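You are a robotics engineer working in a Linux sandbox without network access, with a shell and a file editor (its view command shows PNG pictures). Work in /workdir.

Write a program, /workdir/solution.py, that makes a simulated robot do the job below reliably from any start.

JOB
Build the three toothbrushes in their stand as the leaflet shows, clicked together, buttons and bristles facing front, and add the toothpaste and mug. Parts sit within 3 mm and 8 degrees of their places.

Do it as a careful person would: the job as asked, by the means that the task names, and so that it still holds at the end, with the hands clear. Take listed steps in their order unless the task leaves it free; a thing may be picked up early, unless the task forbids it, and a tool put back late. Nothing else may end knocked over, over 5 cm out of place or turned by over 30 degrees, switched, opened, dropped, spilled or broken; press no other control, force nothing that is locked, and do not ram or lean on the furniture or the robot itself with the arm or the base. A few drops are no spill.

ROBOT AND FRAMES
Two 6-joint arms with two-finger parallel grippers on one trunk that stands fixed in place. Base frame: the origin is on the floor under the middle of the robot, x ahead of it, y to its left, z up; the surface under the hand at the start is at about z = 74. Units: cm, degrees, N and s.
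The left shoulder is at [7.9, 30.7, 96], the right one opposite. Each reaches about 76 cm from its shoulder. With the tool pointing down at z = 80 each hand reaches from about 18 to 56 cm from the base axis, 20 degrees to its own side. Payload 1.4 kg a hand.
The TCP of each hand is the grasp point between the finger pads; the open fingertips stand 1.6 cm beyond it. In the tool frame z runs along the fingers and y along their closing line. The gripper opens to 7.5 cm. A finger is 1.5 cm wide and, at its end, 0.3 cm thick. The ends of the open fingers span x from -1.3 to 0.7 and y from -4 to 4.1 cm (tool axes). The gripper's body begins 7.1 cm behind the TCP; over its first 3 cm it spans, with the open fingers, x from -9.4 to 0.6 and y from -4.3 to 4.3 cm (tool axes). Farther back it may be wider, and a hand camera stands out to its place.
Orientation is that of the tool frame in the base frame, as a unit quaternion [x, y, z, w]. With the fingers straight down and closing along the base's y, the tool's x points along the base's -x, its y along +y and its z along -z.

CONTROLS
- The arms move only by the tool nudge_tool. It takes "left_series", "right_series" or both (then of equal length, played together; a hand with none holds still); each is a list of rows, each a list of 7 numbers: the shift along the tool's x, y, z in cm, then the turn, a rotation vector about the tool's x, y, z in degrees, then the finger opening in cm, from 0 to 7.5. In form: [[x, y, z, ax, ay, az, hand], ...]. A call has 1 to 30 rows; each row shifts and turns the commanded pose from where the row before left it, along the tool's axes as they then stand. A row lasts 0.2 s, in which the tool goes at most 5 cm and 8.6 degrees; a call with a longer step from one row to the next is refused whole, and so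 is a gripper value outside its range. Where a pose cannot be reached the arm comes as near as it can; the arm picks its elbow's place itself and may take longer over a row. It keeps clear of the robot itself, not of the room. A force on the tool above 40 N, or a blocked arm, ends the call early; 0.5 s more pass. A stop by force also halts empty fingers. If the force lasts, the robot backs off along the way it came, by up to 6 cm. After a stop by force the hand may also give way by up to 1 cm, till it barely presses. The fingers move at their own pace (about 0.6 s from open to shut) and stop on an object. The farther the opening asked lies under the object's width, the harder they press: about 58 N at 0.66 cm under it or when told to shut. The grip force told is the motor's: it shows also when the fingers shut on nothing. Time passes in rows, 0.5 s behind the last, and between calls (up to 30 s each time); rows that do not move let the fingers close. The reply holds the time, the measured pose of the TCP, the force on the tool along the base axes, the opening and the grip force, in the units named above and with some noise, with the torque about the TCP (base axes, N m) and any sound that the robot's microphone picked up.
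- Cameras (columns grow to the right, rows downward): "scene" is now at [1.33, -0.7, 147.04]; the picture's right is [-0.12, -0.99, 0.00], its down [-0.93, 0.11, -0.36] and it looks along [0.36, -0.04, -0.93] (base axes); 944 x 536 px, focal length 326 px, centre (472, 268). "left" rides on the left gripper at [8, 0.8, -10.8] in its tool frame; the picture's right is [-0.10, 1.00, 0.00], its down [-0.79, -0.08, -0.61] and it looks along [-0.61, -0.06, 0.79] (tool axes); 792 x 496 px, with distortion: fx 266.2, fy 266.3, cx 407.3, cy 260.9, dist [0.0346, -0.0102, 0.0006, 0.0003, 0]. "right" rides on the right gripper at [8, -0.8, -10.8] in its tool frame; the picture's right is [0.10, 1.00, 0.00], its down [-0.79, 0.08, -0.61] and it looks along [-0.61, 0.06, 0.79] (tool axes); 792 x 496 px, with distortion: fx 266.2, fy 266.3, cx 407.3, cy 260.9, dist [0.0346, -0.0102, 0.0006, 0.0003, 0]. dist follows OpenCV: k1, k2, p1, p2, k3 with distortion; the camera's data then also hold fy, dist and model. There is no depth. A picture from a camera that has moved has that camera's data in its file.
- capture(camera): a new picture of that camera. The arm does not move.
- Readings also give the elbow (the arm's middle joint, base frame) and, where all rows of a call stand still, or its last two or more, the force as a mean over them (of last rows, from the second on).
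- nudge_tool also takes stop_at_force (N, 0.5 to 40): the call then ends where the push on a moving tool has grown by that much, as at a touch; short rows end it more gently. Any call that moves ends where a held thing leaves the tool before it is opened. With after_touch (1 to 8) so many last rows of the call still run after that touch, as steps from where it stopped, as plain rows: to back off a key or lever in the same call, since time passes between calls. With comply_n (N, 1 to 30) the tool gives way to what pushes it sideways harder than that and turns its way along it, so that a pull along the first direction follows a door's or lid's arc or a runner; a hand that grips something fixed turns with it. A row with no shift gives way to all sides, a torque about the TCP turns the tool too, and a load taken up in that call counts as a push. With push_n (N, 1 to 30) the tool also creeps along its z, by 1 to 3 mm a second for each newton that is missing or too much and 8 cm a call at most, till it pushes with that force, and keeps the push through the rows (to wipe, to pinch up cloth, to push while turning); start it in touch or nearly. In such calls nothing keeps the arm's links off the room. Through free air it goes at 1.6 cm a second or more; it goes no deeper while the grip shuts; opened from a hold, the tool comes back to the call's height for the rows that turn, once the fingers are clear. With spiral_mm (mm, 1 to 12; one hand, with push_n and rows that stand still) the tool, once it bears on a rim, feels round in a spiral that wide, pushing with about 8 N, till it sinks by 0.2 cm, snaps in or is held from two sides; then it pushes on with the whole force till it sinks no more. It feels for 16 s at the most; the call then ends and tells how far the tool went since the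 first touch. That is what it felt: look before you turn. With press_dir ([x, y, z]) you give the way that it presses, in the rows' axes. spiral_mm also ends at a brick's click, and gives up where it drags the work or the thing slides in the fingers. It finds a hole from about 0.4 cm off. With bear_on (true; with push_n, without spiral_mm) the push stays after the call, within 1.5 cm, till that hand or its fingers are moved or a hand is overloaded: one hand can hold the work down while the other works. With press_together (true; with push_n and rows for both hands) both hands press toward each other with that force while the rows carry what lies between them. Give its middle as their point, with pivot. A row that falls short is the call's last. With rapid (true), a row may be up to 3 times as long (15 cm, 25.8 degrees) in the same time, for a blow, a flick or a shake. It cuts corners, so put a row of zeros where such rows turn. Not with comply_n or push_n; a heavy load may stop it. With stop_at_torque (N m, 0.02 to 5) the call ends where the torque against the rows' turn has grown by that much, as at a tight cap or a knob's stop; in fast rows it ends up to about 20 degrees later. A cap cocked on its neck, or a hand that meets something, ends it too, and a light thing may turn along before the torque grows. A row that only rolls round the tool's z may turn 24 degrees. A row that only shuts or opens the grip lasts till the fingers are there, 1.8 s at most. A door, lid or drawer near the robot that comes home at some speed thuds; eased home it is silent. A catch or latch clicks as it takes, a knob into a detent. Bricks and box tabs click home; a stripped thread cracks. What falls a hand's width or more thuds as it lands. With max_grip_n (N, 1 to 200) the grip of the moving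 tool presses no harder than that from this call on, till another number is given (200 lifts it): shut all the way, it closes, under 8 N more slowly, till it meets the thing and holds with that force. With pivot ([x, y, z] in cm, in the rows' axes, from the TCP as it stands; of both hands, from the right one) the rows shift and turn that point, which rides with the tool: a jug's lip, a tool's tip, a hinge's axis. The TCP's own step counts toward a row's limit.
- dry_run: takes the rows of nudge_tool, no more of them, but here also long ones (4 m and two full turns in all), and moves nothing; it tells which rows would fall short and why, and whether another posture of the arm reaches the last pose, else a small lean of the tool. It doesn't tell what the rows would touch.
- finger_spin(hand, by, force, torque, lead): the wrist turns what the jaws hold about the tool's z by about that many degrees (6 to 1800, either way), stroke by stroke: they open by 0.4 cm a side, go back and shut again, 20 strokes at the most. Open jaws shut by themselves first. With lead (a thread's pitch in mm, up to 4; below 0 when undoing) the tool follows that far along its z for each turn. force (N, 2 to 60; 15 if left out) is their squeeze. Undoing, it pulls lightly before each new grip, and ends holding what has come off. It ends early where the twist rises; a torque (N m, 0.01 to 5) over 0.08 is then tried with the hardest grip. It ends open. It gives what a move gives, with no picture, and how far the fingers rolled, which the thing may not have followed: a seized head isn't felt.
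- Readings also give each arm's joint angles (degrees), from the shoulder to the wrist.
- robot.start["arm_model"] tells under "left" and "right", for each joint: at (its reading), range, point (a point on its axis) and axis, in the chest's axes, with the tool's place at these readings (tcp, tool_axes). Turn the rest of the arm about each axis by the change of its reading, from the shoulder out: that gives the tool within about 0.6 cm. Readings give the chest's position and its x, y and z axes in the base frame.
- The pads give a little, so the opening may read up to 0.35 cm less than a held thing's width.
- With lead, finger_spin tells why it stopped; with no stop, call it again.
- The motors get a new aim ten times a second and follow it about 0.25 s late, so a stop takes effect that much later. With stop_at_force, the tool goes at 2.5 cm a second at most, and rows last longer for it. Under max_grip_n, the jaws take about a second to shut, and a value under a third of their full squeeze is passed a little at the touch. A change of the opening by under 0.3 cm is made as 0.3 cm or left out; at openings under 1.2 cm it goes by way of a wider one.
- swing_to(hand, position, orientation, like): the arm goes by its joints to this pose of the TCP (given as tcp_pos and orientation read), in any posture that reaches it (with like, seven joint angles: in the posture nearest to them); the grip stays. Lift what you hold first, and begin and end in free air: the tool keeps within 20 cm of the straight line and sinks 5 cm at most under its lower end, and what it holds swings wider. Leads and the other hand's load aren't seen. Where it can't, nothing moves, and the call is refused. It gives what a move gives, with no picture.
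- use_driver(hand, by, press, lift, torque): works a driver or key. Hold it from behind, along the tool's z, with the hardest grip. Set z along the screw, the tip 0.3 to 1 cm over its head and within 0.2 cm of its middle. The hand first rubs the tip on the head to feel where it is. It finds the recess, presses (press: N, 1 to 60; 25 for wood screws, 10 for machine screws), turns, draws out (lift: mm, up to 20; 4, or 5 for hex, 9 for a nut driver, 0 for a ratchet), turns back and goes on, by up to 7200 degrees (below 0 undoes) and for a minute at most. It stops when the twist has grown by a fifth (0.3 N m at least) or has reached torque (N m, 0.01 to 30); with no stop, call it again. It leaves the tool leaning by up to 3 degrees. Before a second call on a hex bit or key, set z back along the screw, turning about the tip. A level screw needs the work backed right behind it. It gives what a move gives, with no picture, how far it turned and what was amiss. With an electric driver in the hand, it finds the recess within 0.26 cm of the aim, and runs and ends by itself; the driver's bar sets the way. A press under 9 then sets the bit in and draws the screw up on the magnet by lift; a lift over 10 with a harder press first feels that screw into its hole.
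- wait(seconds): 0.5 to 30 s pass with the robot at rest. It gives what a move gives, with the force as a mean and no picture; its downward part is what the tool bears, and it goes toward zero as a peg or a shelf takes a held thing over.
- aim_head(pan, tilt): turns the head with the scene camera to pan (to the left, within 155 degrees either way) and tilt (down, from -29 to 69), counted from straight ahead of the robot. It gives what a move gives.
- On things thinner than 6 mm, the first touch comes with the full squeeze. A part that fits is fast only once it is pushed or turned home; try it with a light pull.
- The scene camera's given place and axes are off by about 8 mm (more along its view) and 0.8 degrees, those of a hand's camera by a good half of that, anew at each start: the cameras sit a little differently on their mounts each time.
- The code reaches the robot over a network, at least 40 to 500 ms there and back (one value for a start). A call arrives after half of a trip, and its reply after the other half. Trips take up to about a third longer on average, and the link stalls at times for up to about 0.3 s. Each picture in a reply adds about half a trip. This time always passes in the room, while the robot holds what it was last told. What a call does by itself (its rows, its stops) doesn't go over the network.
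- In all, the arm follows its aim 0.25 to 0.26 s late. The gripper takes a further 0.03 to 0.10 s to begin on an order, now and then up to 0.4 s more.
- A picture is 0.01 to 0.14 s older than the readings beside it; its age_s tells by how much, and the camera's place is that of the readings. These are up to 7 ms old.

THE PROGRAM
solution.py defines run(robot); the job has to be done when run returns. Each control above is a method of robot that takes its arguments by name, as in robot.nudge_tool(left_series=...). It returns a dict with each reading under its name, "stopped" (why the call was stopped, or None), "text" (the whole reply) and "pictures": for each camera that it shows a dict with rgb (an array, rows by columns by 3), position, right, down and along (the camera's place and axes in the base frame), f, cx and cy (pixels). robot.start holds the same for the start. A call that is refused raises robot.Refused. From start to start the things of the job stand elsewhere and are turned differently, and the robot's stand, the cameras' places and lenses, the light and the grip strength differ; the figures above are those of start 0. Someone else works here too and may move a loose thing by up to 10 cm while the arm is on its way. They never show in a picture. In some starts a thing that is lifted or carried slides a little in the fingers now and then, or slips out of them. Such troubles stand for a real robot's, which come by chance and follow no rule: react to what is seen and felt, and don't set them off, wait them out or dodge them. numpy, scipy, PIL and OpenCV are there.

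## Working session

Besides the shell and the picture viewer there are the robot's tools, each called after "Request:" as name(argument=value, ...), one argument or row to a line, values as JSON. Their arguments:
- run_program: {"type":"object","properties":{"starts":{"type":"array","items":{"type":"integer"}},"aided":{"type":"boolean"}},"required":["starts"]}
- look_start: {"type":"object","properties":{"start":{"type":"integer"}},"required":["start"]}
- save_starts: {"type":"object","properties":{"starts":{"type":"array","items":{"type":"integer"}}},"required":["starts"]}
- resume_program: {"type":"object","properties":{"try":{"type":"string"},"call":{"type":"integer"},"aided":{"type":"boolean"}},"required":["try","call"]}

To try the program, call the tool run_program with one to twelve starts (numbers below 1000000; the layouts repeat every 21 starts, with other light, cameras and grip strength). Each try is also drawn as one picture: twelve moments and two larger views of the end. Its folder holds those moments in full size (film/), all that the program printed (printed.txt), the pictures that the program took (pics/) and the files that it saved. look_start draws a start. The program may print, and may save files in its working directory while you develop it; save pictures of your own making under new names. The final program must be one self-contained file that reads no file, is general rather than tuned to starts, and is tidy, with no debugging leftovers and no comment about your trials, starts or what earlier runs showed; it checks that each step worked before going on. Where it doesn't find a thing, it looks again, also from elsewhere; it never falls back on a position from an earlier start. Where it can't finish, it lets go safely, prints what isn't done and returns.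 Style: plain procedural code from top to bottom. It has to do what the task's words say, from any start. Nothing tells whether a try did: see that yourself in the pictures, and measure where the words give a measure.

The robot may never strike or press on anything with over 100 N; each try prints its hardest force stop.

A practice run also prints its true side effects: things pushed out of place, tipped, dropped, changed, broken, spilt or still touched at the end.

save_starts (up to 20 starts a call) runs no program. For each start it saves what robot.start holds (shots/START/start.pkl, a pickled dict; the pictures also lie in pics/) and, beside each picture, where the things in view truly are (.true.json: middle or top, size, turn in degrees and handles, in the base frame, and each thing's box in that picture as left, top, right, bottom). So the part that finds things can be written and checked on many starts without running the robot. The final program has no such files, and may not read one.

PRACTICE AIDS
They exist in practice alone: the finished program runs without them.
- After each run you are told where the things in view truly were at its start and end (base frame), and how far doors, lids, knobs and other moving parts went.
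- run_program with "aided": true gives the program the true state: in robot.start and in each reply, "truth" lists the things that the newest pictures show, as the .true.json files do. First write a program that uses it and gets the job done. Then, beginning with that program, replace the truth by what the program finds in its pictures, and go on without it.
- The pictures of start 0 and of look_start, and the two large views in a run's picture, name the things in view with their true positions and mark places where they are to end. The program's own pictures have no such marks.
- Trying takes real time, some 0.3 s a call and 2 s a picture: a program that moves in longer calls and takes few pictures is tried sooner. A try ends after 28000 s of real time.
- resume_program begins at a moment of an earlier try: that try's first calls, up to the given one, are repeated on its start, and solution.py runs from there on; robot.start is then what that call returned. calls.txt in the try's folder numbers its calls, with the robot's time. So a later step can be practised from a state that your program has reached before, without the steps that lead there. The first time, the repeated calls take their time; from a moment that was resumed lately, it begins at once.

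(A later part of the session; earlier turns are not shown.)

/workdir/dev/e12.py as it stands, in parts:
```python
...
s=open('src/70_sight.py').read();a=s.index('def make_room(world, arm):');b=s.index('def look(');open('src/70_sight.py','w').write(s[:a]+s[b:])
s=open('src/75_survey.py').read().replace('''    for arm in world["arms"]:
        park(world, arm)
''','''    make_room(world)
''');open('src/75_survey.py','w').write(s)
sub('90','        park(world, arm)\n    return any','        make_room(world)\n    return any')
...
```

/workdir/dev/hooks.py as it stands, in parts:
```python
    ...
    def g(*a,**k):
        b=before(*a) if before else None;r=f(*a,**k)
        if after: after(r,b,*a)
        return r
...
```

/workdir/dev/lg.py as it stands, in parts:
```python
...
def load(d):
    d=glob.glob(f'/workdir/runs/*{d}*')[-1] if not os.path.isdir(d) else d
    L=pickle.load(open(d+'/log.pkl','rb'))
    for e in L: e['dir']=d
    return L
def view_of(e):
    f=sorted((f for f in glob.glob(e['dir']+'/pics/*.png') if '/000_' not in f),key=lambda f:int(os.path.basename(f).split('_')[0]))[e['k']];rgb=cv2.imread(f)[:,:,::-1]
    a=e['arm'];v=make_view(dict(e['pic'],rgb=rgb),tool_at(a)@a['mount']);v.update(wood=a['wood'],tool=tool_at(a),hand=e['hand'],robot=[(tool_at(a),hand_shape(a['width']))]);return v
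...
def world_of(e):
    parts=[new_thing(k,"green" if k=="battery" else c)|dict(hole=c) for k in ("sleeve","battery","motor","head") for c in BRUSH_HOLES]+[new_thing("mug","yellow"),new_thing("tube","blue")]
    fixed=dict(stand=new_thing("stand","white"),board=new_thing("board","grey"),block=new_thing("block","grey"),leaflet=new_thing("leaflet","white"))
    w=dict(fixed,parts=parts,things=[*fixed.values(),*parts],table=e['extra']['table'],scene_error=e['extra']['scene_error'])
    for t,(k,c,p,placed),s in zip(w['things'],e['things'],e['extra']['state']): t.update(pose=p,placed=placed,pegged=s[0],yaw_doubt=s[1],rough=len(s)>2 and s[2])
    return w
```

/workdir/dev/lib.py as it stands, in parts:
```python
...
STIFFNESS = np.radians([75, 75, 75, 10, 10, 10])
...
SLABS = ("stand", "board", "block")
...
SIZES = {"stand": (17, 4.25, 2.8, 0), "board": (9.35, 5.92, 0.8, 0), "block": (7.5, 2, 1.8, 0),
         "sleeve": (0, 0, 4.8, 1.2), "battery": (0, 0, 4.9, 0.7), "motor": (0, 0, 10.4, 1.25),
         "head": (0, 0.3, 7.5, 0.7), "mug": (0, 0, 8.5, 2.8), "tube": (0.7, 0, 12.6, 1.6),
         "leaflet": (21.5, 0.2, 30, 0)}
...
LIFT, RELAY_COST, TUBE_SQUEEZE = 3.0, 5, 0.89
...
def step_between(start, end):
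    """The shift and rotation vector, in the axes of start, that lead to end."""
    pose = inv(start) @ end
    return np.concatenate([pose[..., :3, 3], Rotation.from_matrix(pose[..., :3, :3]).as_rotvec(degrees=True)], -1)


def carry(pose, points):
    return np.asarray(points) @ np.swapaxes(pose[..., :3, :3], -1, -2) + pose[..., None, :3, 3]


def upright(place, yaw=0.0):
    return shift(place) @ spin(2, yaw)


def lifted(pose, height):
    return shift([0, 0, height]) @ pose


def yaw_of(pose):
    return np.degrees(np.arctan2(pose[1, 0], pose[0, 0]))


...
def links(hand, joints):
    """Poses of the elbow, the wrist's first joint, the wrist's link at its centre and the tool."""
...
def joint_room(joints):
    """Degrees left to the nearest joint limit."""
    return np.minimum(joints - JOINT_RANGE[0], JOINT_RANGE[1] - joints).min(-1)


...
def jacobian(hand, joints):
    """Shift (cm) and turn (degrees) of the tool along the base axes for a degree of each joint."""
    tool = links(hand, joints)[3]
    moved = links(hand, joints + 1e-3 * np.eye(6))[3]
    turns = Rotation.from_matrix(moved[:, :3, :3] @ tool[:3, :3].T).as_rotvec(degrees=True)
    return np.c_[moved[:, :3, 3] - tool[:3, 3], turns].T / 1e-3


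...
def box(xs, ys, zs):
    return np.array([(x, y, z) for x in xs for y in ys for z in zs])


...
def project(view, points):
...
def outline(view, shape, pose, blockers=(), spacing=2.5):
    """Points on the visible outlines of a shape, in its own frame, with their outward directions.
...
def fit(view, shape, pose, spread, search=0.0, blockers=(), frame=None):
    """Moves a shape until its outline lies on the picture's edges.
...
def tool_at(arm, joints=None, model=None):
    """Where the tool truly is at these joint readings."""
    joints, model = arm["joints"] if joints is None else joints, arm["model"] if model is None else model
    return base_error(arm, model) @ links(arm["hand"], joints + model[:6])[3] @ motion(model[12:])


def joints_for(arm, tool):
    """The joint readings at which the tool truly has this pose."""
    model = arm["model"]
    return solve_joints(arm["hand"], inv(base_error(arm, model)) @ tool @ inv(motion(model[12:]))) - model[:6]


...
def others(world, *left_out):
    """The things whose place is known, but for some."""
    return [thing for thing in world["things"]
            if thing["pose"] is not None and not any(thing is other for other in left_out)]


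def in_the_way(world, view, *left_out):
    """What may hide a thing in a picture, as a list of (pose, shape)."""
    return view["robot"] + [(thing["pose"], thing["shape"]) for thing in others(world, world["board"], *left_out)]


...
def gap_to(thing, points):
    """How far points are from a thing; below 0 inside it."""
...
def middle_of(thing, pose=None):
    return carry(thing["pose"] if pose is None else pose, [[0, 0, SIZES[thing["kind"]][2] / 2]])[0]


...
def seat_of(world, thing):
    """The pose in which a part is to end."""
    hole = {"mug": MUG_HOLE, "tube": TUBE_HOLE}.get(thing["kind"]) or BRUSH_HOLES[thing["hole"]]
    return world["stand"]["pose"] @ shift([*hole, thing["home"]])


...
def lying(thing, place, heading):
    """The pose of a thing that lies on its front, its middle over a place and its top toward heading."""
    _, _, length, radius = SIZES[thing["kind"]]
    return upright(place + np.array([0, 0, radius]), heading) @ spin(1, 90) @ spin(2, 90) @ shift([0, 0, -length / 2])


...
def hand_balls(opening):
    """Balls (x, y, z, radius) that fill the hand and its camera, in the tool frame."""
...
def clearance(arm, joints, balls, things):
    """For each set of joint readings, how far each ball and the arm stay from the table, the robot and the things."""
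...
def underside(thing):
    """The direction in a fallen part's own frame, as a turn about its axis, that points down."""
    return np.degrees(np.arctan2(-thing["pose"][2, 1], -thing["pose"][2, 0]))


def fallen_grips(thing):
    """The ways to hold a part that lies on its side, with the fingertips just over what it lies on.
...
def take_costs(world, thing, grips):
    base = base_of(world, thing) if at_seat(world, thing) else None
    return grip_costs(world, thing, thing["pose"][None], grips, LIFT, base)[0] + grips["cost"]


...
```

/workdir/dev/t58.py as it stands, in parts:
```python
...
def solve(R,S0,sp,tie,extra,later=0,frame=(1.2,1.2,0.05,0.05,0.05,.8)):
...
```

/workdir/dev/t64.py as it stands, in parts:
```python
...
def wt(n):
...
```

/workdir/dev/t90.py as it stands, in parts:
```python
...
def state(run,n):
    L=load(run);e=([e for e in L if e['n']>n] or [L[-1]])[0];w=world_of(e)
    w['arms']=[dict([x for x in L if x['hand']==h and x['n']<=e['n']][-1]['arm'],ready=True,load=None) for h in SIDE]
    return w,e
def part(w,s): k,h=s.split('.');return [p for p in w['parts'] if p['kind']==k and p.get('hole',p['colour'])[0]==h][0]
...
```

View /workdir/dev/a.png

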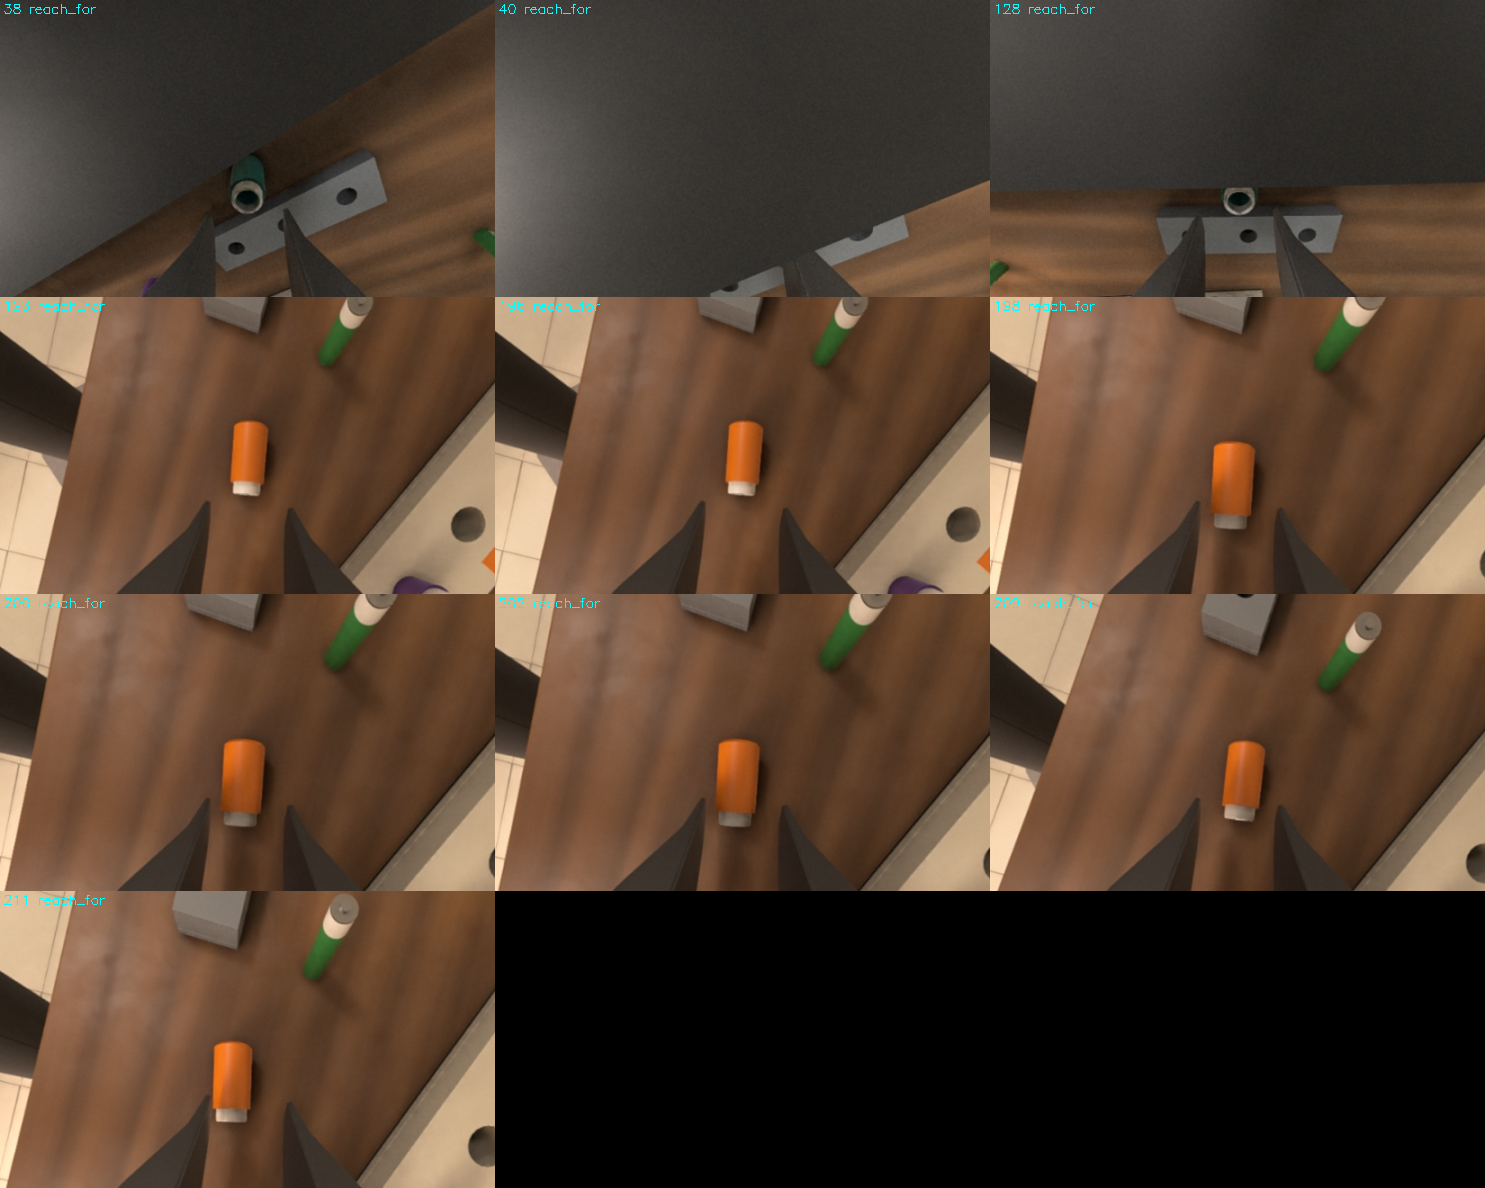

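```bash
cd /workdir/dev; cat t71.py; python3 t71.py 038_start122 195 215 | cut -c1-200; python3 - <<'E'
from t90 import *
L=load('038_start122')
for e in L:
    if 196<=e['n']<=214:
        w=world_of(e);t=part(w,'sleeve.o');a=e['arm'];T=tool_at(a)
        B=hand_balls(4.4);P=carry(T,B[:,:3]);g=P[:,2]-B[:,3]-74
        print(e['n'],'tcp in part',(inv(t['pose'])@T)[:3,3],'lowest',g.min().round(2),B[g.argmin()],'tcp',T[:3,3],'y',T[:3,1],'lag',a['lag'],'aim-q',a['aim']-a['joints'])
E
```

```text
from lg import *
np.set_printoptions(precision=1,suppress=True,linewidth=200)
L=load(sys.argv[1])
for e in L:
    if int(sys.argv[2])<=e['n']<=int(sys.argv[3]):
        a=e['arm'];print(e['n'],e['where'][:7],'read',e['read'],'cam',a['joints'][1:4],'aim',a['aim'][1:4],'lag',a['lag'][1:4],'tool',tool_at(a)[:3,3])
print(a['model'])
196 reach_f read [ 11.1  46.4  92.4  37.6  34.2 -91.6] cam [46.5 92.4 37.5] aim [46.5 92.6 37.5] lag [ 0.1  0.2 -0.2] tool [44.7 -9.8 80.6]
198 reach_f read [ 14.5  50.8  92.9  30.5  33.9 -96.4] cam [50.8 92.9 30.4] aim [52.9 93.4 28.1] lag [ 1.1  0.4 -1.3] tool [44.5 -7.3 77.4]
200 reach_f read [ 14.5  51.   92.7  30.6  33.9 -96. ] cam [51.1 92.7 30.4] aim [54.1 93.4 27.3] lag [ 2.1  0.5 -2.3] tool [44.4 -7.3 77.3]
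202 reach_f read [ 14.6  51.   93.   30.1  33.9 -96.1] cam [51.  93.1 29.8] aim [55.1 93.6 26. ] lag [ 3.1  0.6 -3.2] tool [44.4 -7.2 77.2]
204 reach_f read [ 14.8  51.3  92.6  30.3  33.6 -96.1] cam [51.2 92.7 30.2] aim [56.3 93.7 25.1] lag [ 4.   0.8 -4.2] tool [44.4 -7.1 77.1]
209 reach_f read [ 11.9  51.7  92.1  33.2  40.1 -89.2] cam [51.7 92.2 33.1] aim [53.5 92.6 32.1] lag [ 2.9  0.7 -2.6] tool [44.  -8.1 78.5]
211 reach_f read [ 13.3  51.6  92.7  29.4  38.5 -96.7] cam [51.6 92.8 29.2] aim [57.6 93.9 23.5] lag [ 4.5  0.9 -4.2] tool [44.9 -7.1 78. ]
213 reach_f read [ 13.9  51.8  92.6  28.7  37.3 -96.7] cam [51.8 92.7 28.6] aim [59.5 94.  21.7] lag [ 6.1  1.2 -5.6] tool [44.9 -7.  77.6]
[ 0.2  1.   0.7  2.7 -1.6  1.5  0.3 -0.6  0.2  0.1 -0.9  0.   0.3  0.   0.1 -0.2  0.2 -0. ]
196 tcp in part [-0.35  5.39  6.64] lowest 4.84 [-0.7 -2.5  1.3  0.3] tcp [44.67 -9.76 80.62] y [0.98 0.19 0.  ] lag [-0.09  0.1   0.18 -0.16  0.06  0.22] aim-q [-0.18  0.    0.18 -0.07  0.01  0.29]
198 tcp in part [0.17 2.09 4.38] lowest 1.6 [-0.7  2.5  1.3  0.3] tcp [44.47 -7.33 77.37] y [ 0.98  0.18 -0.  ] lag [ 0.2   1.1   0.37 -1.29  0.29  0.4 ] aim-q [ 0.44  2.09  0.48 -2.31  0.44  0.65]
200 tcp in part [0.25 2.04 4.47] lowest 1.5 [-0.7 -2.5  1.3  0.3] tcp [44.45 -7.26 77.27] y [0.98 0.19 0.  ] lag [ 0.56  2.09  0.52 -2.3   0.49  0.58] aim-q [ 0.85  3.01  0.63 -3.14  0.64  0.87]
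202 tcp in part [0.23 2.03 4.44] lowest 1.4 [-0.7 -2.5  1.3  0.3] tcp [44.41 -7.2  77.18] y [0.98 0.19 0.01] lag [ 0.91  3.1   0.61 -3.2   0.68  0.71] aim-q [ 1.17  4.09  0.59 -3.87  0.85  0.98]
204 tcp in part [0.26 2.01 4.44] lowest 1.31 [-0.7 -2.5  1.3  0.3] tcp [44.39 -7.15 77.09] y [0.98 0.19 0.  ] lag [ 1.22  4.05  0.83 -4.23  1.02  0.88] aim-q [ 1.45  5.02  0.96 -5.15  1.31  1.17]
209 tcp in part [-0.49  3.39  5.35] lowest 2.66 [-0.7 -2.5  1.3  0.3] tcp [43.96 -8.13 78.47] y [0.97 0.24 0.02] lag [ 0.72  2.9   0.67 -2.63  0.57  0.4 ] aim-q [ 0.12  1.79  0.44 -0.9   0.06  0.07]
211 tcp in part [0.68 2.87 4.43] lowest 2.22 [-0.7  2.5  1.3  0.3] tcp [44.92 -7.14 77.97] y [ 0.99  0.16 -0.  ] lag [ 1.59  4.46  0.94 -4.25  0.9   0.8 ] aim-q [ 2.37  6.    1.14 -5.68  1.2   1.38]
213 tcp in part [0.81 2.68 4.52] lowest 1.81 [-0.7 -2.5  1.3  0.3] tcp [44.94 -6.96 77.6 ] y [0.99 0.17 0.01] lag [ 2.37  6.07  1.19 -5.62  1.82  1.19] aim-q [ 3.08  7.68  1.35 -6.89  2.7   1.66]
```

```bash
cd /workdir/dev; python3 - <<'E'
from t90 import *
L=load('038_start122')
for e in L:
    if e['n'] in (198,204,209,211,213):
        w=world_of(e);t=part(w,'sleeve.o');a=e['arm'];T=tool_at(a)
        B=hand_balls(4.4);P=carry(T,B[:,:3])
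        print(e['n'],'tcp',T[:3,3],'z',T[:3,2])
        for o in others(w,t):
            g=gap_to(o,P)-B[:,3]
            if g.min()<3.5: print('   ',o['kind'],o.get('hole'),g.min().round(2),B[g.argmin()],'top in tool',carry(inv(T)@o['pose'],[[0,0,SIZES[o['kind']][2]]])[0])
        print('   arm',clearance(a,a['joints'][None],B,others(w,t))[0,-6:])
E
grep -n "" /workdir/runs/038_start122/calls.txt | sed -n '197,200p;209,216p' | cut -c1-260; ls /workdir/runs/038_start122 /workdir/runs/038_start122/film
```

```text
198 tcp [44.47 -7.33 77.37] z [-0.1   0.53 -0.84]
    stand None 1.99 [-7.76  2.94 -6.3   0.74] top in tool [-1.01 16.49  0.02]
    sleeve teal 2.82 [-7.8  3.1 -8.8  1.9] top in tool [-8.85  8.88 -8.25]
   arm [11.27 14.19 17.55  8.89  7.12  6.57]
204 tcp [44.39 -7.15 77.09] z [-0.1   0.52 -0.85]
    stand None 1.93 [-7.8  3.1 -8.8  1.9] top in tool [-1.18 16.52 -0.36]
    sleeve teal 2.75 [-7.8  3.1 -8.8  1.9] top in tool [-9.    8.81 -8.56]
   arm [11.31 14.17 17.45  8.99  6.9   6.36]
209 tcp [43.96 -8.13 78.47] z [-0.13  0.61 -0.78]
    stand None 1.87 [-7.76  2.94 -6.3   0.74] top in tool [-2.16 17.06  0.87]
    sleeve teal 2.8 [-7.8  3.1 -8.8  1.9] top in tool [-8.6   8.88 -8.04]
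   arm [ 9.77 12.93 16.76  7.2   6.9   6.07]
211 tcp [44.92 -7.14 77.97] z [-0.1  0.6 -0.8]
    stand None 1.69 [-7.76  2.94 -6.3   0.74] top in tool [-1.18 16.03  0.57]
    sleeve teal 2.52 [-7.8  3.1 -8.8  1.9] top in tool [-8.46  8.65 -8.4 ]
   arm [10.38 13.41 16.96  7.96  6.73  6.2 ]
213 tcp [44.94 -6.96 77.6 ] z [-0.09  0.58 -0.81]
    stand None 1.6 [-7.76  2.94 -6.3   0.74] top in tool [-1.31 15.96  0.25]
    sleeve teal 2.4 [-7.8  3.1 -8.8  1.9] top in tool [-8.66  8.52 -8.6 ]
   arm [10.58 13.54 16.98  8.23  6.61  6.14]
197:197 500.3 s nudge_tool
198:198 500.4 s capture
199:199 504.1 s nudge_tool
200:200 504.3 s capture
209:209 525.9 s capture
210:210 530.1 s nudge_tool
211:211 530.3 s capture
212:212 534.3 s nudge_tool
213:213 534.5 s capture
214:214 536.9 s nudge_tool
215:215 538.2 s nudge_tool
216:216 540.3 s nudge_tool
/workdir/runs/038_start122:
calls.txt
film
film.png
log.pkl
notes.txt
pics
printed.txt
scenes.pkl
solution.py

/workdir/runs/038_start122/film:
00_0s.png
01_111s.png
02_238s.png
03_385s.png
04_546s.png
05_656s.png
06_783s.png
07_895s.png
08_991s.png
09_1060s.png
10_1166s.png
11_1205s.png
```

```bash
cd /workdir/dev; python3 - <<'E'
from t90 import *
L=load('038_start122')
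e=[e for e in L if e['n']==204][0];w=world_of(e)
for o in others(w): print(o['kind'],o.get('hole',''),o['pose'][:3,3],round(yaw_of(o['pose'])))
import os
fs=sorted(glob.glob(e['dir']+'/pics/*scene.png'),key=lambda f:int(os.path.basename(f).split('_')[0]));print([os.path.basename(f) for f in fs][10:22])
a=cv2.imread(e['dir']+'/film/04_546s.png');cv2.imwrite('a.png',a);print(a.shape)
E
```

```text
stand  [60.84 -5.15 74.  ] 67
board  [ 44.33 -36.65  74.  ] -112
block  [40.31 11.09 74.  ] 89
leaflet  [77.5 -9.  74. ] -90
sleeve teal [ 55.37 -17.41  74.76] -38
sleeve purple [ 57.64 -11.55  74.74] 52
sleeve orange [43.05 -2.9  75.09] 12
battery teal [37.36 24.27 74.  ] -1
battery purple [55.63 25.35 74.  ] 2
battery orange [47.65  3.61 74.  ] 1
motor teal [ 47.59 -37.94  74.77] -112
motor purple [ 45.19 -43.98  74.77] -112
motor orange [ 49.98 -31.9   74.77] -112
head teal [ 38.68 -41.4   74.77] -112
head purple [ 43.48 -29.31  74.77] -112
head orange [ 41.08 -35.36  74.77] -112
mug  [65.86 23.73 74.  ] 0
tube  [59.13 36.32 74.  ] 99
['102_scene.png', '111_scene.png', '120_scene.png', '125_scene.png', '134_scene.png', '143_scene.png', '151_scene.png', '165_scene.png', '180_scene.png', '184_scene.png', '186_scene.png', '187_scene.png']
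(400, 640, 3)
```

View /workdir/dev/a.png

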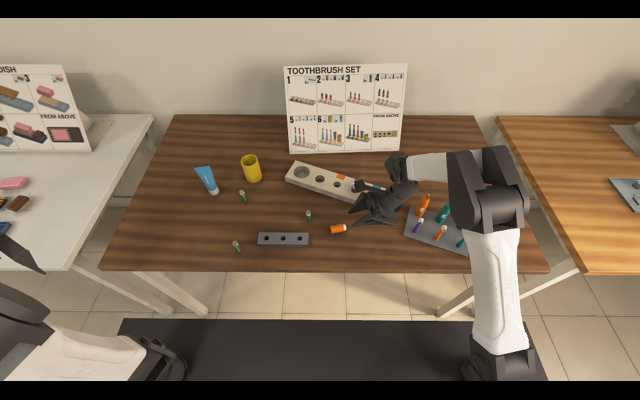

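```bash
cd /workdir/dev; python3 - <<'E'
from t90 import *
L=load('038_start122')
for e in L:
    if e['n'] in (200,202,204,211,213):
        a=e['arm'];T=tool_at(a);d=a['aim']-a['joints']-np.array([-.1,.1,.2,-.1,0,.25])
        J=jacobian('right',a['joints']+a['model'][:6]);J=np.r_[J[:3]*np.degrees(.01),J[3:]]
        w=-np.linalg.solve(J.T,d*STIFFNESS);F,M=w[:3],w[3:]
        p=np.cross(F,M)/(F@F)*100+T[:3,3];u=F/norm(F)
        for z in (76.8,79.6):
            q=p+u*(z-p[2])/u[2];print(e['n'],'F',F,'at',q,'tool',carry(inv(T),[q])[0],'resid',round(M@u,2))
E
```

```text
200 F [-4.99 -4.24 11.04] at [ 51.86 -16.26  76.8 ] tool [-8.89  5.58 -5.1 ] resid -0.03
200 F [-4.99 -4.24 11.04] at [ 50.59 -17.34  79.6 ] tool [-8.07  4.14 -7.9 ] resid -0.03
202 F [-8.56 -5.95 15.02] at [ 54.44 -15.82  76.8 ] tool [-8.97  8.22 -5.21] resid -0.06
202 F [-8.56 -5.95 15.02] at [ 52.84 -16.93  79.6 ] tool [-8.12  6.46 -8.  ] resid -0.06
204 F [-8.06 -7.03 18.61] at [ 51.47 -16.34  76.8 ] tool [-8.94  5.18 -5.28] resid -0.0
204 F [-8.06 -7.03 18.61] at [ 50.25 -17.4   79.6 ] tool [-8.13  3.8  -8.08] resid -0.0
211 F [-9.42 -9.92 22.22] at [ 51.83 -16.36  76.8 ] tool [-8.85  5.34 -5.23] resid -0.06
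211 F [-9.42 -9.92 22.22] at [ 50.64 -17.61  79.6 ] tool [-7.99  3.97 -8.1 ] resid -0.06
213 F [-12.61 -12.84  28.41] at [ 52.42 -16.47  76.8 ] tool [-9.12  5.75 -5.56] resid -0.02
213 F [-12.61 -12.84  28.41] at [ 51.18 -17.74  79.6 ] tool [-8.3   4.34 -8.44] resid -0.02
```

```bash
cd /workdir/dev; python3 - <<'E'
from t90 import *
L=load('038_start122');ims=[]
for e in L:
    if e['n'] in (196,198,204):
        w=world_of(e);v=view_of(e);s=w['stand'];a=e['arm'];T=tool_at(a)
        f=fit(v,s['shape'],s['pose'],[1,1,1,3,3,3],2,in_the_way(w,v,s),v['pose'])
        E=f['pose']@inv(s['pose']);c=np.array([[51.5,-16.4,76.8]])
        print(e['n'],f['share'],f['count'],'contact in tool',carry(inv(T),carry(E,c)),step_between(s['pose'],f['pose']))
        if e['n']==198:
            im=np.ascontiguousarray(v['rgb'][:,:,::-1].astype(np.uint8))
            for o in (s,part(w,'sleeve.t'),part(w,'sleeve.p')):
                for p in project(v,outline(v,o['shape'],o['pose'],(),1.5)['points']): cv2.circle(im,(int(p[0]),int(p[1])),1,(0,255,0),-1)
            for p in project(v,carry(T,np.r_[box((-9.4,),(-4.3,4.3),(-7.1,)),[[-8.9,5.3,-5.2]]])): cv2.circle(im,(int(p[0]),int(p[1])),3,(0,0,255),-1)
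            cv2.imwrite('a.png',im)
E
```

```text
196 0.9708344341558014 219 contact in tool [[-8.48  5.16 -0.87]] [ 0.06  0.33 -0.01  0.39 -0.16 -0.08]
198 0.9621272856117156 141 contact in tool [[-8.72  5.02 -4.59]] [ 0.23  0.51 -0.16  0.26 -0.48  0.3 ]
204 0.9519620903576971 140 contact in tool [[-8.82  4.97 -4.62]] [ 0.36  0.6  -0.38  0.29 -0.53  0.45]
```

View /workdir/dev/a.png

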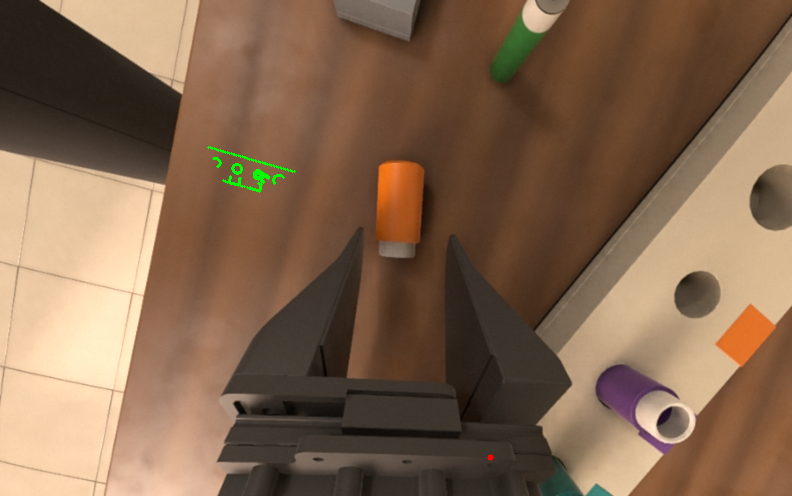

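```bash
cd /workdir/dev; python3 - <<'E'
from lg import *
import glob
A=[];big=[]
for d in sorted(glob.glob('/workdir/runs/03[4-8]*')):
    if not os.path.exists(d+'/log.pkl'): continue
    for e in load(d):
        a=e['arm']
        if e['where'] in('reach_for','line_up','set_down'):
            x=a['aim']-a['joints'];A.append(np.r_[a['lag'],x])
            if abs(x).max()>1.5: big.append((os.path.basename(d),e['n'],e['where'],x.round(1)))
A=np.array(A);print(len(A));
for p in (0.1,1,50,99,99.9): print(p,np.percentile(A,p,axis=0))
print(len(big));[print(b) for b in big[:25]]
E
```

```text
2919
0.1 [-0.89 -3.95 -2.91 -3.42 -1.56 -1.55 -0.97 -3.87 -2.68 -4.14 -1.54 -1.5 ]
1 [-0.55 -1.07 -1.68 -1.28 -0.44 -0.53 -0.6  -1.48 -1.6  -1.69 -0.46 -0.56]
50 [-0.02 -0.09 -0.07 -0.05  0.02 -0.   -0.01 -0.13  0.06 -0.13  0.01  0.  ]
99 [0.47 0.84 1.67 1.2  0.49 0.53 0.49 0.77 2.27 1.11 0.52 0.57]
99.9 [1.2  3.18 4.56 3.35 1.02 0.8  1.46 4.17 4.6  3.37 1.3  0.99]
188
('034_start100', 421, 'reach_for', array([-0.2, -0.7,  1.6, -1. ,  0.4,  0. ]))
('034_start100', 423, 'reach_for', array([ 0. , -0.6,  1.5, -0.5,  0.2,  0.2]))
('034_start100', 430, 'reach_for', array([-0. , -1.4,  2.4, -1.1,  0.1, -0.1]))
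('034_start101', 90, 'reach_for', array([-0.1, -0.7,  1.6, -0.7,  0.1,  0. ]))
('034_start101', 92, 'reach_for', array([-0. , -1.1,  1.6, -0.8, -0. , -0.1]))
('034_start101', 94, 'reach_for', array([-0.1, -1.2,  2. , -1.1,  0.2, -0. ]))
('034_start101', 112, 'reach_for', array([-0.2, -2.1,  3.7, -1.8,  0. ,  0. ]))
('034_start101', 114, 'reach_for', array([-0. , -1.9,  2.7, -1.4, -0. , -0. ]))
('034_start101', 116, 'reach_for', array([-0.1, -2. ,  3.8, -2.1,  0.1,  0.1]))
('034_start101', 118, 'reach_for', array([-0. , -1.9,  3.1, -1.3,  0. , -0. ]))
('034_start101', 168, 'line_up', array([-0.1, -1.7,  2.2, -1.2, -0. ,  0.1]))
('034_start101', 263, 'line_up', array([-0.4, -0.9,  1.7, -1.1,  0.2,  0.2]))
('034_start101', 524, 'line_up', array([ 0.1, -1. ,  1.1, -1.7, -0.3,  0.1]))
('034_start104', 42, 'reach_for', array([ 0.1, -0.6,  1.9, -1.1, -0.1,  0.2]))
('034_start104', 106, 'reach_for', array([-0.1, -1.2,  1.7, -0.7,  0.1,  0.1]))
('034_start104', 175, 'reach_for', array([ 0.1, -0.8,  1.8, -1. , -0. ,  0.1]))
('034_start104', 177, 'reach_for', array([ 0. , -0.6,  1.6, -1. ,  0. ,  0.2]))
('034_start104', 366, 'reach_for', array([ 0. ,  0.5, -1.7,  1. , -0. , -0.2]))
('034_start104', 370, 'reach_for', array([ 0. ,  0.6, -2.3,  1.2,  0. , -0. ]))
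('034_start88', 286, 'set_down', array([-0.1, -0.9,  1.9, -0.8, -0.1, -0.1]))
('034_start89', 94, 'reach_for', array([ 0.2, -1.1,  2.4, -1.2, -0. , -0.2]))
('034_start89', 102, 'line_up', array([ 0.1, -0.8,  1.9, -1. ,  0.1, -0.1]))
('034_start89', 272, 'line_up', array([ 0. , -1.1,  2.2, -1.3, -0.2,  0. ]))
('034_start89', 274, 'line_up', array([ 0.1, -0.9,  1.7, -1.1, -0.3, -0. ]))
('034_start89', 298, 'line_up', array([-0.2, -0.7,  1.6, -1.1,  0.1,  0.2]))
```

```bash
cd /workdir/dev; python3 - <<'E'
from lg import *
import glob
A=[];big=[]
for d in sorted(glob.glob('/workdir/runs/03[4-8]*')):
    if not os.path.exists(d+'/log.pkl'): continue
    for e in load(d):
        a=e['arm']
        if e['where'] in('reach_for','line_up','set_down'):
            x=(links(e['hand'],a['aim'])[3]-links(e['hand'],a['joints'])[3])[:3,3];A.append(norm(x))
            if norm(x)>.8: big.append((os.path.basename(d),e['n'],e['where'],x.round(1)))
A=np.array(A)
print(np.percentile(A,[50,90,99,99.9]));print(len(big));[print(b) for b in big[:32]]
E
```

```text
[0.23 0.52 1.   3.24]
58
('034_start101', 342, 'reach_for', array([-0.6, -0. , -0.8]))
('034_start101', 518, 'line_up', array([ 0.3, -0.1,  1. ]))
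('034_start89', 199, 'line_up', array([0. , 0.2, 0.9]))
('034_start89', 372, 'set_down', array([ 0.2, -0.5,  0.6]))
('034_start90', 370, 'line_up', array([0.2, 0. , 1.1]))
('034_start90', 374, 'line_up', array([-0.1,  0.1, -1.2]))
('034_start90', 380, 'line_up', array([ 0.1, -0.2,  1.2]))
('034_start90', 382, 'line_up', array([-0.5,  0.4, -1.2]))
('034_start90', 460, 'line_up', array([ 0.1, -0.1,  1. ]))
('034_start90', 482, 'line_up', array([-0. , -0.1,  1.4]))
('034_start90', 494, 'line_up', array([ 0.1, -0.2,  1.1]))
('034_start92', 263, 'line_up', array([0.1, 0.2, 0.9]))
('034_start95', 415, 'line_up', array([ 0.6, -0.2,  0.5]))
('034_start95', 419, 'line_up', array([ 0.5, -0.1,  0.6]))
('034_start95', 421, 'line_up', array([ 0.6, -0.2,  0.6]))
('036_start90', 101, 'line_up', array([ 0.2, -0.1,  1.4]))
('036_start90', 446, 'line_up', array([ 0.2, -0. ,  0.9]))
('036_start99', 362, 'reach_for', array([-1.5,  0.3,  1.3]))
('036_start99', 364, 'reach_for', array([-1.6,  0.1,  1.5]))
('036_start99', 366, 'reach_for', array([-1.6,  0.3,  1.2]))
('036_start99', 368, 'reach_for', array([-1.6,  0.4,  1. ]))
('036_start99', 401, 'set_down', array([-0.7,  0.2,  1.3]))
('036_start99', 434, 'reach_for', array([-0.3, -0.3,  0.7]))
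('036_start99', 440, 'reach_for', array([-0.5, -0.4,  0.5]))
('036_start99', 448, 'line_up', array([-1. , -0.3,  1.2]))
('036_start99', 450, 'line_up', array([-0.9, -0.2,  1.3]))
('037_start103', 336, 'line_up', array([ 0.4, -0.1,  0.7]))
('037_start103', 377, 'line_up', array([0.2, 0.5, 0.6]))
('037_start103', 379, 'line_up', array([0.3, 0.5, 0.7]))
('037_start103', 383, 'line_up', array([0.3, 0.4, 0.7]))
('037_start106', 364, 'line_up', array([ 0.1, -0.5,  1.1]))
('037_start106', 366, 'line_up', array([ 0. , -0.4,  0.8]))
```

```bash
cd /workdir/dev; awk '/== head.p/,0' /workdir/runs/038_start121/notes.txt | grep -v "^  see\|^  load\|SINK\|^  seat\|route\|grip\|FINAL\|board" | cut -c1-170 | head -50
```

```text
== head.p left head -19 pitch 44 cost 1.8   call 265
   # 278 TEXT ['heard: thud']
  DROPPED head.p row 5 at [47.39 -8.91 87.7 ]
  END True placed False
  SEARCH head.p
  RELOCATE 283 head.p True [52.31  1.48 74.7 ] tilt 90 to 124 |true [0.11 0.26 0.  ] z74.0 t90 y94
  INSPECT 289 head.p True [52.37  1.63 74.7 ] tilt 90 to 129 |true [0.05 0.11 0.  ] z74.0 t90 y-82
== head.p left head -51 pitch 28 cost 18.2 FALLEN rel 62 level 1.8 open 3.2 relay [ 32.   -21.75] tilt 90 call 290
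   # 302 TEXT ['stopped in row 19 (left hand): the held thing left the tool; the commanded pose is now the measured one']
  END True placed False
  SEARCH head.p
  RELOCATE 309 head.p True [ 32.38 -18.7   74.7 ] tilt 90 to 75 |true [0.38 0.01 0.  ] z74.0 t90 y92
  INSPECT 316 head.p True [ 32.21 -18.72  74.7 ] tilt 88 to 75 |true [0.54 0.03 0.  ] z74.0 t90 y111
== head.p left head -105 pitch 36 cost 10.6 FALLEN rel 52 level 3.8 open 3.2 relay [26. 36.] tilt 0 call 317
  TAKE FAILED width 3.25
  END False placed False
  STALL head.p 1
== head.p left head -103 pitch 37 cost 13.6 FALLEN rel 52 level 3.8 open 3.2 relay [26. 36.] tilt 0 call 324
  END True placed False
== head.o right head -19 pitch 37 cost 1.1   call 345
   # 364 TEXT ['heard: snap']
  PRESS True calls 3 foot [ 0.01 -0.02 13.32]
  askew 368 head.o 0.67 None |true [-0.25 -0.02  0.1 ] z87.3 t0 y0
  END True placed True
  turn 372 head.p off -4.6 doubt 3.2 |true [-0.12 -0.04 -0.05] z74.0 t0 y2
  turn 375 head.p off -3.9 doubt 3.3 |true [-0.12 -0.04 -0.05] z74.0 t0 y1
  TURN 375 head.p doubt 2.3 |true [-0.12 -0.04 -0.05] z74.0 t0 y1
== head.p left head -2 pitch 0 cost 4.3   call 376
   # 393 TEXT ['heard: snap']
  PRESS True calls 3 foot [ 0.02  0.02 13.42]
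  askew 397 head.p 0.92 1.5 |true [-0.32 -0.01  0.1 ] z87.3 t0 y1
  END True placed True
== tube.b left head 11 pitch 20 cost 7.4  relay [26.  6.] tilt 0 call 398
   # 408 TEXT ['stopped in row 30 (left hand): the held thing left the tool; the commanded pose is now the measured one']
  END True placed False
  SEARCH tube.b
  RELOCATE 415 tube.b True [30.58 15.82 75.6 ] tilt 90 to -85 |true [ 0.06 -0.   -0.3 ] z72.5 t95 y1
  INSPECT 422 tube.b True [30.73 16.03 75.6 ] tilt 95 to -84 |true [-0.08 -0.21 -0.3 ] z72.5 t95 y1
  STALL tube.b 1
  STALL tube.b 2
== mug.y left head 0 pitch 20 cost 0.0   call 425
  home 446
  END True placed True
  STALL tube.b 3
  STALL tube.b 4
real 1166 cpu 176
```

```bash
cd /workdir/dev; python3 t90.py 038_start121 424 tube.b; python3 - <<'E'
from t90 import *
w,e=state('038_start121',424);t=part(w,'tube.b');print(t['pose'],underside(t))
E
grep -h "INSPECT.*\(tube\|mug\|head\|motor\)" /workdir/runs/03*/notes.txt | grep -v "tilt 0" | cut -c1-130
```

```text
at 428 [30.73 16.03 75.6 ] 94.5782886895677 axis [ 0.11 -0.99 -0.08]
   stand None [40.16  5.84 74.  ] -87 [5.13 4.93 4.72 4.52 4.31]
   block None [26.25 21.4  74.  ] -91 [1.81 2.16 2.55 3.07 5.23]
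   sleeve teal [30.55 20.76 76.04] -39 [ 0.93 -0.39  1.72  4.04  6.96]
   sleeve purple [40.28 13.07 74.8 ] 33 [12.56 10.41  8.8   8.01  8.25]
   sleeve orange [40.62  6.71 74.8 ] 48 [17.61 14.91 12.39 10.18  8.51]
   battery purple [40.24 13.05 75.2 ] 33 [13.05 10.89  9.27  8.47  8.71]
   battery orange [40.52  6.76 75.2 ] -42 [18.02 15.31 12.79 10.57  8.9 ]
   motor purple [40.24 13.05 78.8 ] -87 [12.79 10.75  9.29  8.64  8.96]
finite takes [0 0] min [inf inf]
left room ok 58 best room 37.9
   best gaps [-0.3 -0.3 -0.3 -0.3 -0.3 -0.3]
right room ok 22 best room 55.0
   best gaps [-0.3 -0.3 -0.3 -0.3 -0.3 -0.3]
None
[[ 0.95 -0.29  0.11 30.04]
 [ 0.08 -0.11 -0.99 22.27]
 [ 0.3   0.95 -0.08 76.1 ]
 [ 0.    0.    0.    1.  ]] -107.32705195231264
  INSPECT 364 tube.b True [68.27 45.44 75.6 ] tilt 94 to 34 |true [-0.48  0.08 -0.3 ] z72.5 t95 y-1
  INSPECT 330 head.p True [ 44.74 -15.11  74.7 ] tilt 92 to -99 |true [0.21 0.14 0.  ] z73.6 t93 y-0
  INSPECT 417 motor.o True [ 60.29 -13.55  76.87] tilt 99 to 138 |true [-5.68 -2.93  1.13] z76.2 t91 y-149
  INSPECT 424 motor.p True [ 77.   -27.14  75.25] tilt 94 to -105 |true [-1.28 -0.03 -0.05] z73.4 t91 y-6
  INSPECT 433 head.p True [ 73.09 -34.18  75.46] tilt 90 to -113 |true [ 0.22  0.42 -0.46] z73.9 t90 y2
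  INSPECT 467 tube.b False None 
  INSPECT 481 tube.b False None 
  INSPECT 267 motor.o True [ 45.62 -21.21  75.25] tilt 90 to 169 |true [ 0.09  0.14 -0.05] z73.5 t91 y-0
  INSPECT 333 head.t True [ 42.08 -42.4   75.5 ] tilt 83 to 113 |true [-0.34 -0.02 -0.4 ] z74.0 t83 y-14
  INSPECT 529 mug.y True [43.96 12.73 79.18] tilt 62 to -128 |true [ 0.17 -0.09  0.02] z73.7 t62
  INSPECT 552 mug.y True [43.72 30.05 76.8 ] tilt 91 to -90 |true [ 0.35 -0.2   0.  ] z72.9 t90
  INSPECT 257 motor.p True [63.19 -4.18 75.25] tilt 91 to 2 |true [-0.11 -0.1  -0.05] z73.8 t91 y-180
  INSPECT 282 motor.p True [ 38.67 -35.66  75.25] tilt 91 to -59 |true [-0.19  0.15 -0.05] z73.4 t91 y-180
  INSPECT 492 head.o True [32.19 -7.22 74.7 ] tilt 93 to 173 |true [0.08 0.13 0.  ] z73.6 t93 y0
  INSPECT 515 head.o True [ 38.08 -36.17  74.7 ] tilt 93 to -106 |true [-0.1   0.26  0.  ] z73.6 t93 y-0
  INSPECT 364 motor.o True [35.59 -8.01 75.25] tilt 90 to -157 |true [ 0.08  0.2  -0.05] z73.5 t91 y1
  INSPECT 315 motor.t True [53.34  4.87 75.25] tilt 89 to -112 |true [-0.04 -0.09 -0.05] z73.4 t91 y1
  INSPECT 344 motor.t True [37.98 41.86 75.25] tilt 92 to 73 |true [ 0.29 -0.22 -0.05] z73.8 t91 y7
  INSPECT 289 head.p True [52.37  1.63 74.7 ] tilt 90 to 129 |true [0.05 0.11 0.  ] z74.0 t90 y-82
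  INSPECT 316 head.p True [ 32.21 -18.72  74.7 ] tilt 88 to 75 |true [0.54 0.03 0.  ] z74.0 t90 y111
  INSPECT 422 tube.b True [30.73 16.03 75.6 ] tilt 95 to -84 |true [-0.08 -0.21 -0.3 ] z72.5 t95 y1
```

```bash
cd /workdir/dev; python3 - <<'E'
from t90 import *
w,e=state('038_start121',424);t=part(w,'tube.b');g=fallen_grips(t);a=w['arms'][0]
tools=t['pose']@g['tool'];q=[joints_for(a,x) for x in (tools,lifted(tools,LIFT),t['pose']@g['clear'])]
ok=joint_room(np.array(q)).min(0)>3
for k in np.flatnonzero(ok)[::6]:
    B=hand_balls(g['opening'][k]);c=clearance(a,q[0][[k]],B,others(w,t))[0];c2=clearance(a,q[2][[k]],B,others(w,t))[0]
    i=c.argmin();P=carry(tools[k],B[:,:3]);print(k,tools[k][:3,3],c.min().round(2),c2.min().round(2),B[i] if i<len(B) else i,P[i] if i<len(B) else '',[(o['kind'],(gap_to(o,P)-B[:,3]).min().round(2)) for o in others(w,t) if (gap_to(o,P)-B[:,3]).min()<.3])
print([(o['kind'],o['pose'][:3,3]) for o in others(w) if o['kind'] in SLABS+('leaflet',)])
E
```

```text
0 [30.24 20.45 76.35] -0.92 2.52 [-2.2 -2.4 -0.6  0.3] [28.08 18.17 75.31] [('stand', np.float64(-0.52)), ('block', np.float64(-0.49)), ('sleeve', np.float64(-0.92))]
12 [30.22 20.65 76.37] -0.63 0.24 78  [('block', np.float64(-0.3)), ('sleeve', np.float64(-0.29))]
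20 [30.2  20.84 76.27] -0.3 3.52 [ 0.25 -2.4   1.3   0.3 ] [27.81 20.59 74.95] [('block', np.float64(-0.3)), ('sleeve', np.float64(-0.06))]
26 [30.18 21.   76.43] -0.3 3.92 [0.25 2.4  1.3  0.3 ] [27.88 19.96 75.37] [('block', np.float64(-0.3)), ('sleeve', np.float64(0.22))]
36 [30.51 18.04 76.2 ] -1.05 2.47 [-0.7 -2.4  1.3  0.3] [28.11 17.89 74.73] [('block', np.float64(-0.3)), ('sleeve', np.float64(-1.05))]
46 [30.48 18.29 76.03] -1.05 3.14 [0.25 2.4  1.3  0.3 ] [28.11 17.88 74.72] [('block', np.float64(-0.3)), ('sleeve', np.float64(-1.05))]
52 [30.47 18.41 76.  ] -1.08 2.99 [ 0.25 -2.4   1.3   0.3 ] [28.12 17.82 74.72] [('block', np.float64(-0.3)), ('sleeve', np.float64(-1.08))]
60 [30.67 16.52 76.06] -0.78 2.51 [ 0.25 -2.4   1.3   0.3 ] [28.18 17.24 75.18] [('stand', np.float64(-0.16)), ('block', np.float64(-0.3)), ('sleeve', np.float64(-0.78))]
72 [30.64 16.8  75.91] -0.57 0.39 [ 0.25 -2.4   0.4   0.3 ] [28.23 16.82 75.53] [('block', np.float64(-0.27)), ('sleeve', np.float64(-0.57))]
80 [30.63 16.92 75.88] -0.46 2.91 [ 0.25 -2.4   0.4   0.3 ] [28.24 16.72 75.41] [('block', np.float64(-0.25)), ('sleeve', np.float64(-0.46))]
[('stand', array([40.16,  5.84, 74.  ])), ('board', array([ 46.63, -24.  ,  74.  ])), ('block', array([26.25, 21.4 , 74.  ])), ('leaflet', array([58.5,  9. , 74. ]))]
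```

```bash
cd /workdir/dev; cp -r src src_038; cat ed.py; cat > t91.py <<'E'
# Monte Carlo: fraction of fallen parts that have a feasible take
from t64 import *
import collections
rng=np.random.default_rng(1);res=collections.defaultdict(list);bad=[]
def blocks(n):
    for c in ('scene','left','right'):
        for t in json.load(open(f'/workdir/shots/{n}/pics/000_{c}.true.json'))['things']:
            if 'block' in t['name']: return upright([*t['centre'][:2],74],t['yaw'])
def case(n):
    w=wt(n);w['block']['pose']=blocks(n);P=[p for p in w['parts']];k=rng.integers(14)
    if P[k]['pose'] is None: return None
    for p in P[:k]: p.update(pose=seat_of(w,p),placed=True)
    t=P[k];u=rng.choice([0,rng.random()]);c=t['pose'][:3,3]*(1-u)+seat_of(w,t)[:3,3]*u
    for _ in range(50):
        pl=np.r_[c[:2]+rng.normal(0,5,2),74];L,r=SIZES[t['kind']][2:]
        if w['board']['pose'] is not None and gap_to(dict(w['board'],kind='board'),pl+[0,0,.4])<0.01: pl[2]+=.8
        pose=lying(t,pl,rng.random()*360);ax=carry(pose,np.outer(np.linspace(r*.5,L-r*.5,8),[0,0,1]))
        if min(gap_to(o,ax).min() for o in others(w,t))>r-.02 and pl[0]>20: t['pose']=pose;return w,t
if __name__=='__main__':
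  for it in range(int(sys.argv[1])):
    x=case(it%21)
    if x is None: continue
    w,t=x;g=(fallen_choices(w,t) if 'fallen_choices' in globals() else fallen_grips(t));c=take_costs(w,t,g).min();res[t['kind']].append(c)
    if not np.isfinite(c): bad.append((it%21,t['kind'],middle_of(t).round(0),round(np.degrees(np.arctan2(*t['pose'][1::-1,2]))),min((round(float(gap_to(o,middle_of(t))),1),o['kind']) for o in others(w,t))))
  for k,v in res.items(): v=np.array(v);print(k,len(v),'none',np.mean(~np.isfinite(v)).round(2),'>10',np.mean(v>10).round(2))
  for b in bad[:int(sys.argv[2])]: print(b)
E
python3 t91.py 420 0
```

```text
def sub(f,old,new):
    f='/workdir/dev/src/'+[x for x in __import__('os').listdir('/workdir/dev/src') if x.startswith(f)][0]
    s=open(f).read();assert s.count(old)==1,(f,old,s.count(old));open(f,'w').write(s.replace(old,new))
def redef(f,name,new):
    import re
    f='/workdir/dev/src/'+[x for x in __import__('os').listdir('/workdir/dev/src') if x.startswith(f)][0]
    s=open(f).read();a=s.index(f'def {name}(');m=re.search(r'\n\n\n(def |# ---)',s[a:]);b=a+m.start() if m else len(s)
    open(f,'w').write(s[:a]+new.strip('\n')+(s[b:] if m else '\n'))
motor 92 none 0.13 >10 0.13
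battery 72 none 0.06 >10 0.08
tube 43 none 0.14 >10 0.14
mug 28 none 0.14 >10 0.18
sleeve 88 none 0.11 >10 0.12
head 97 none 0.1 >10 0.11
```

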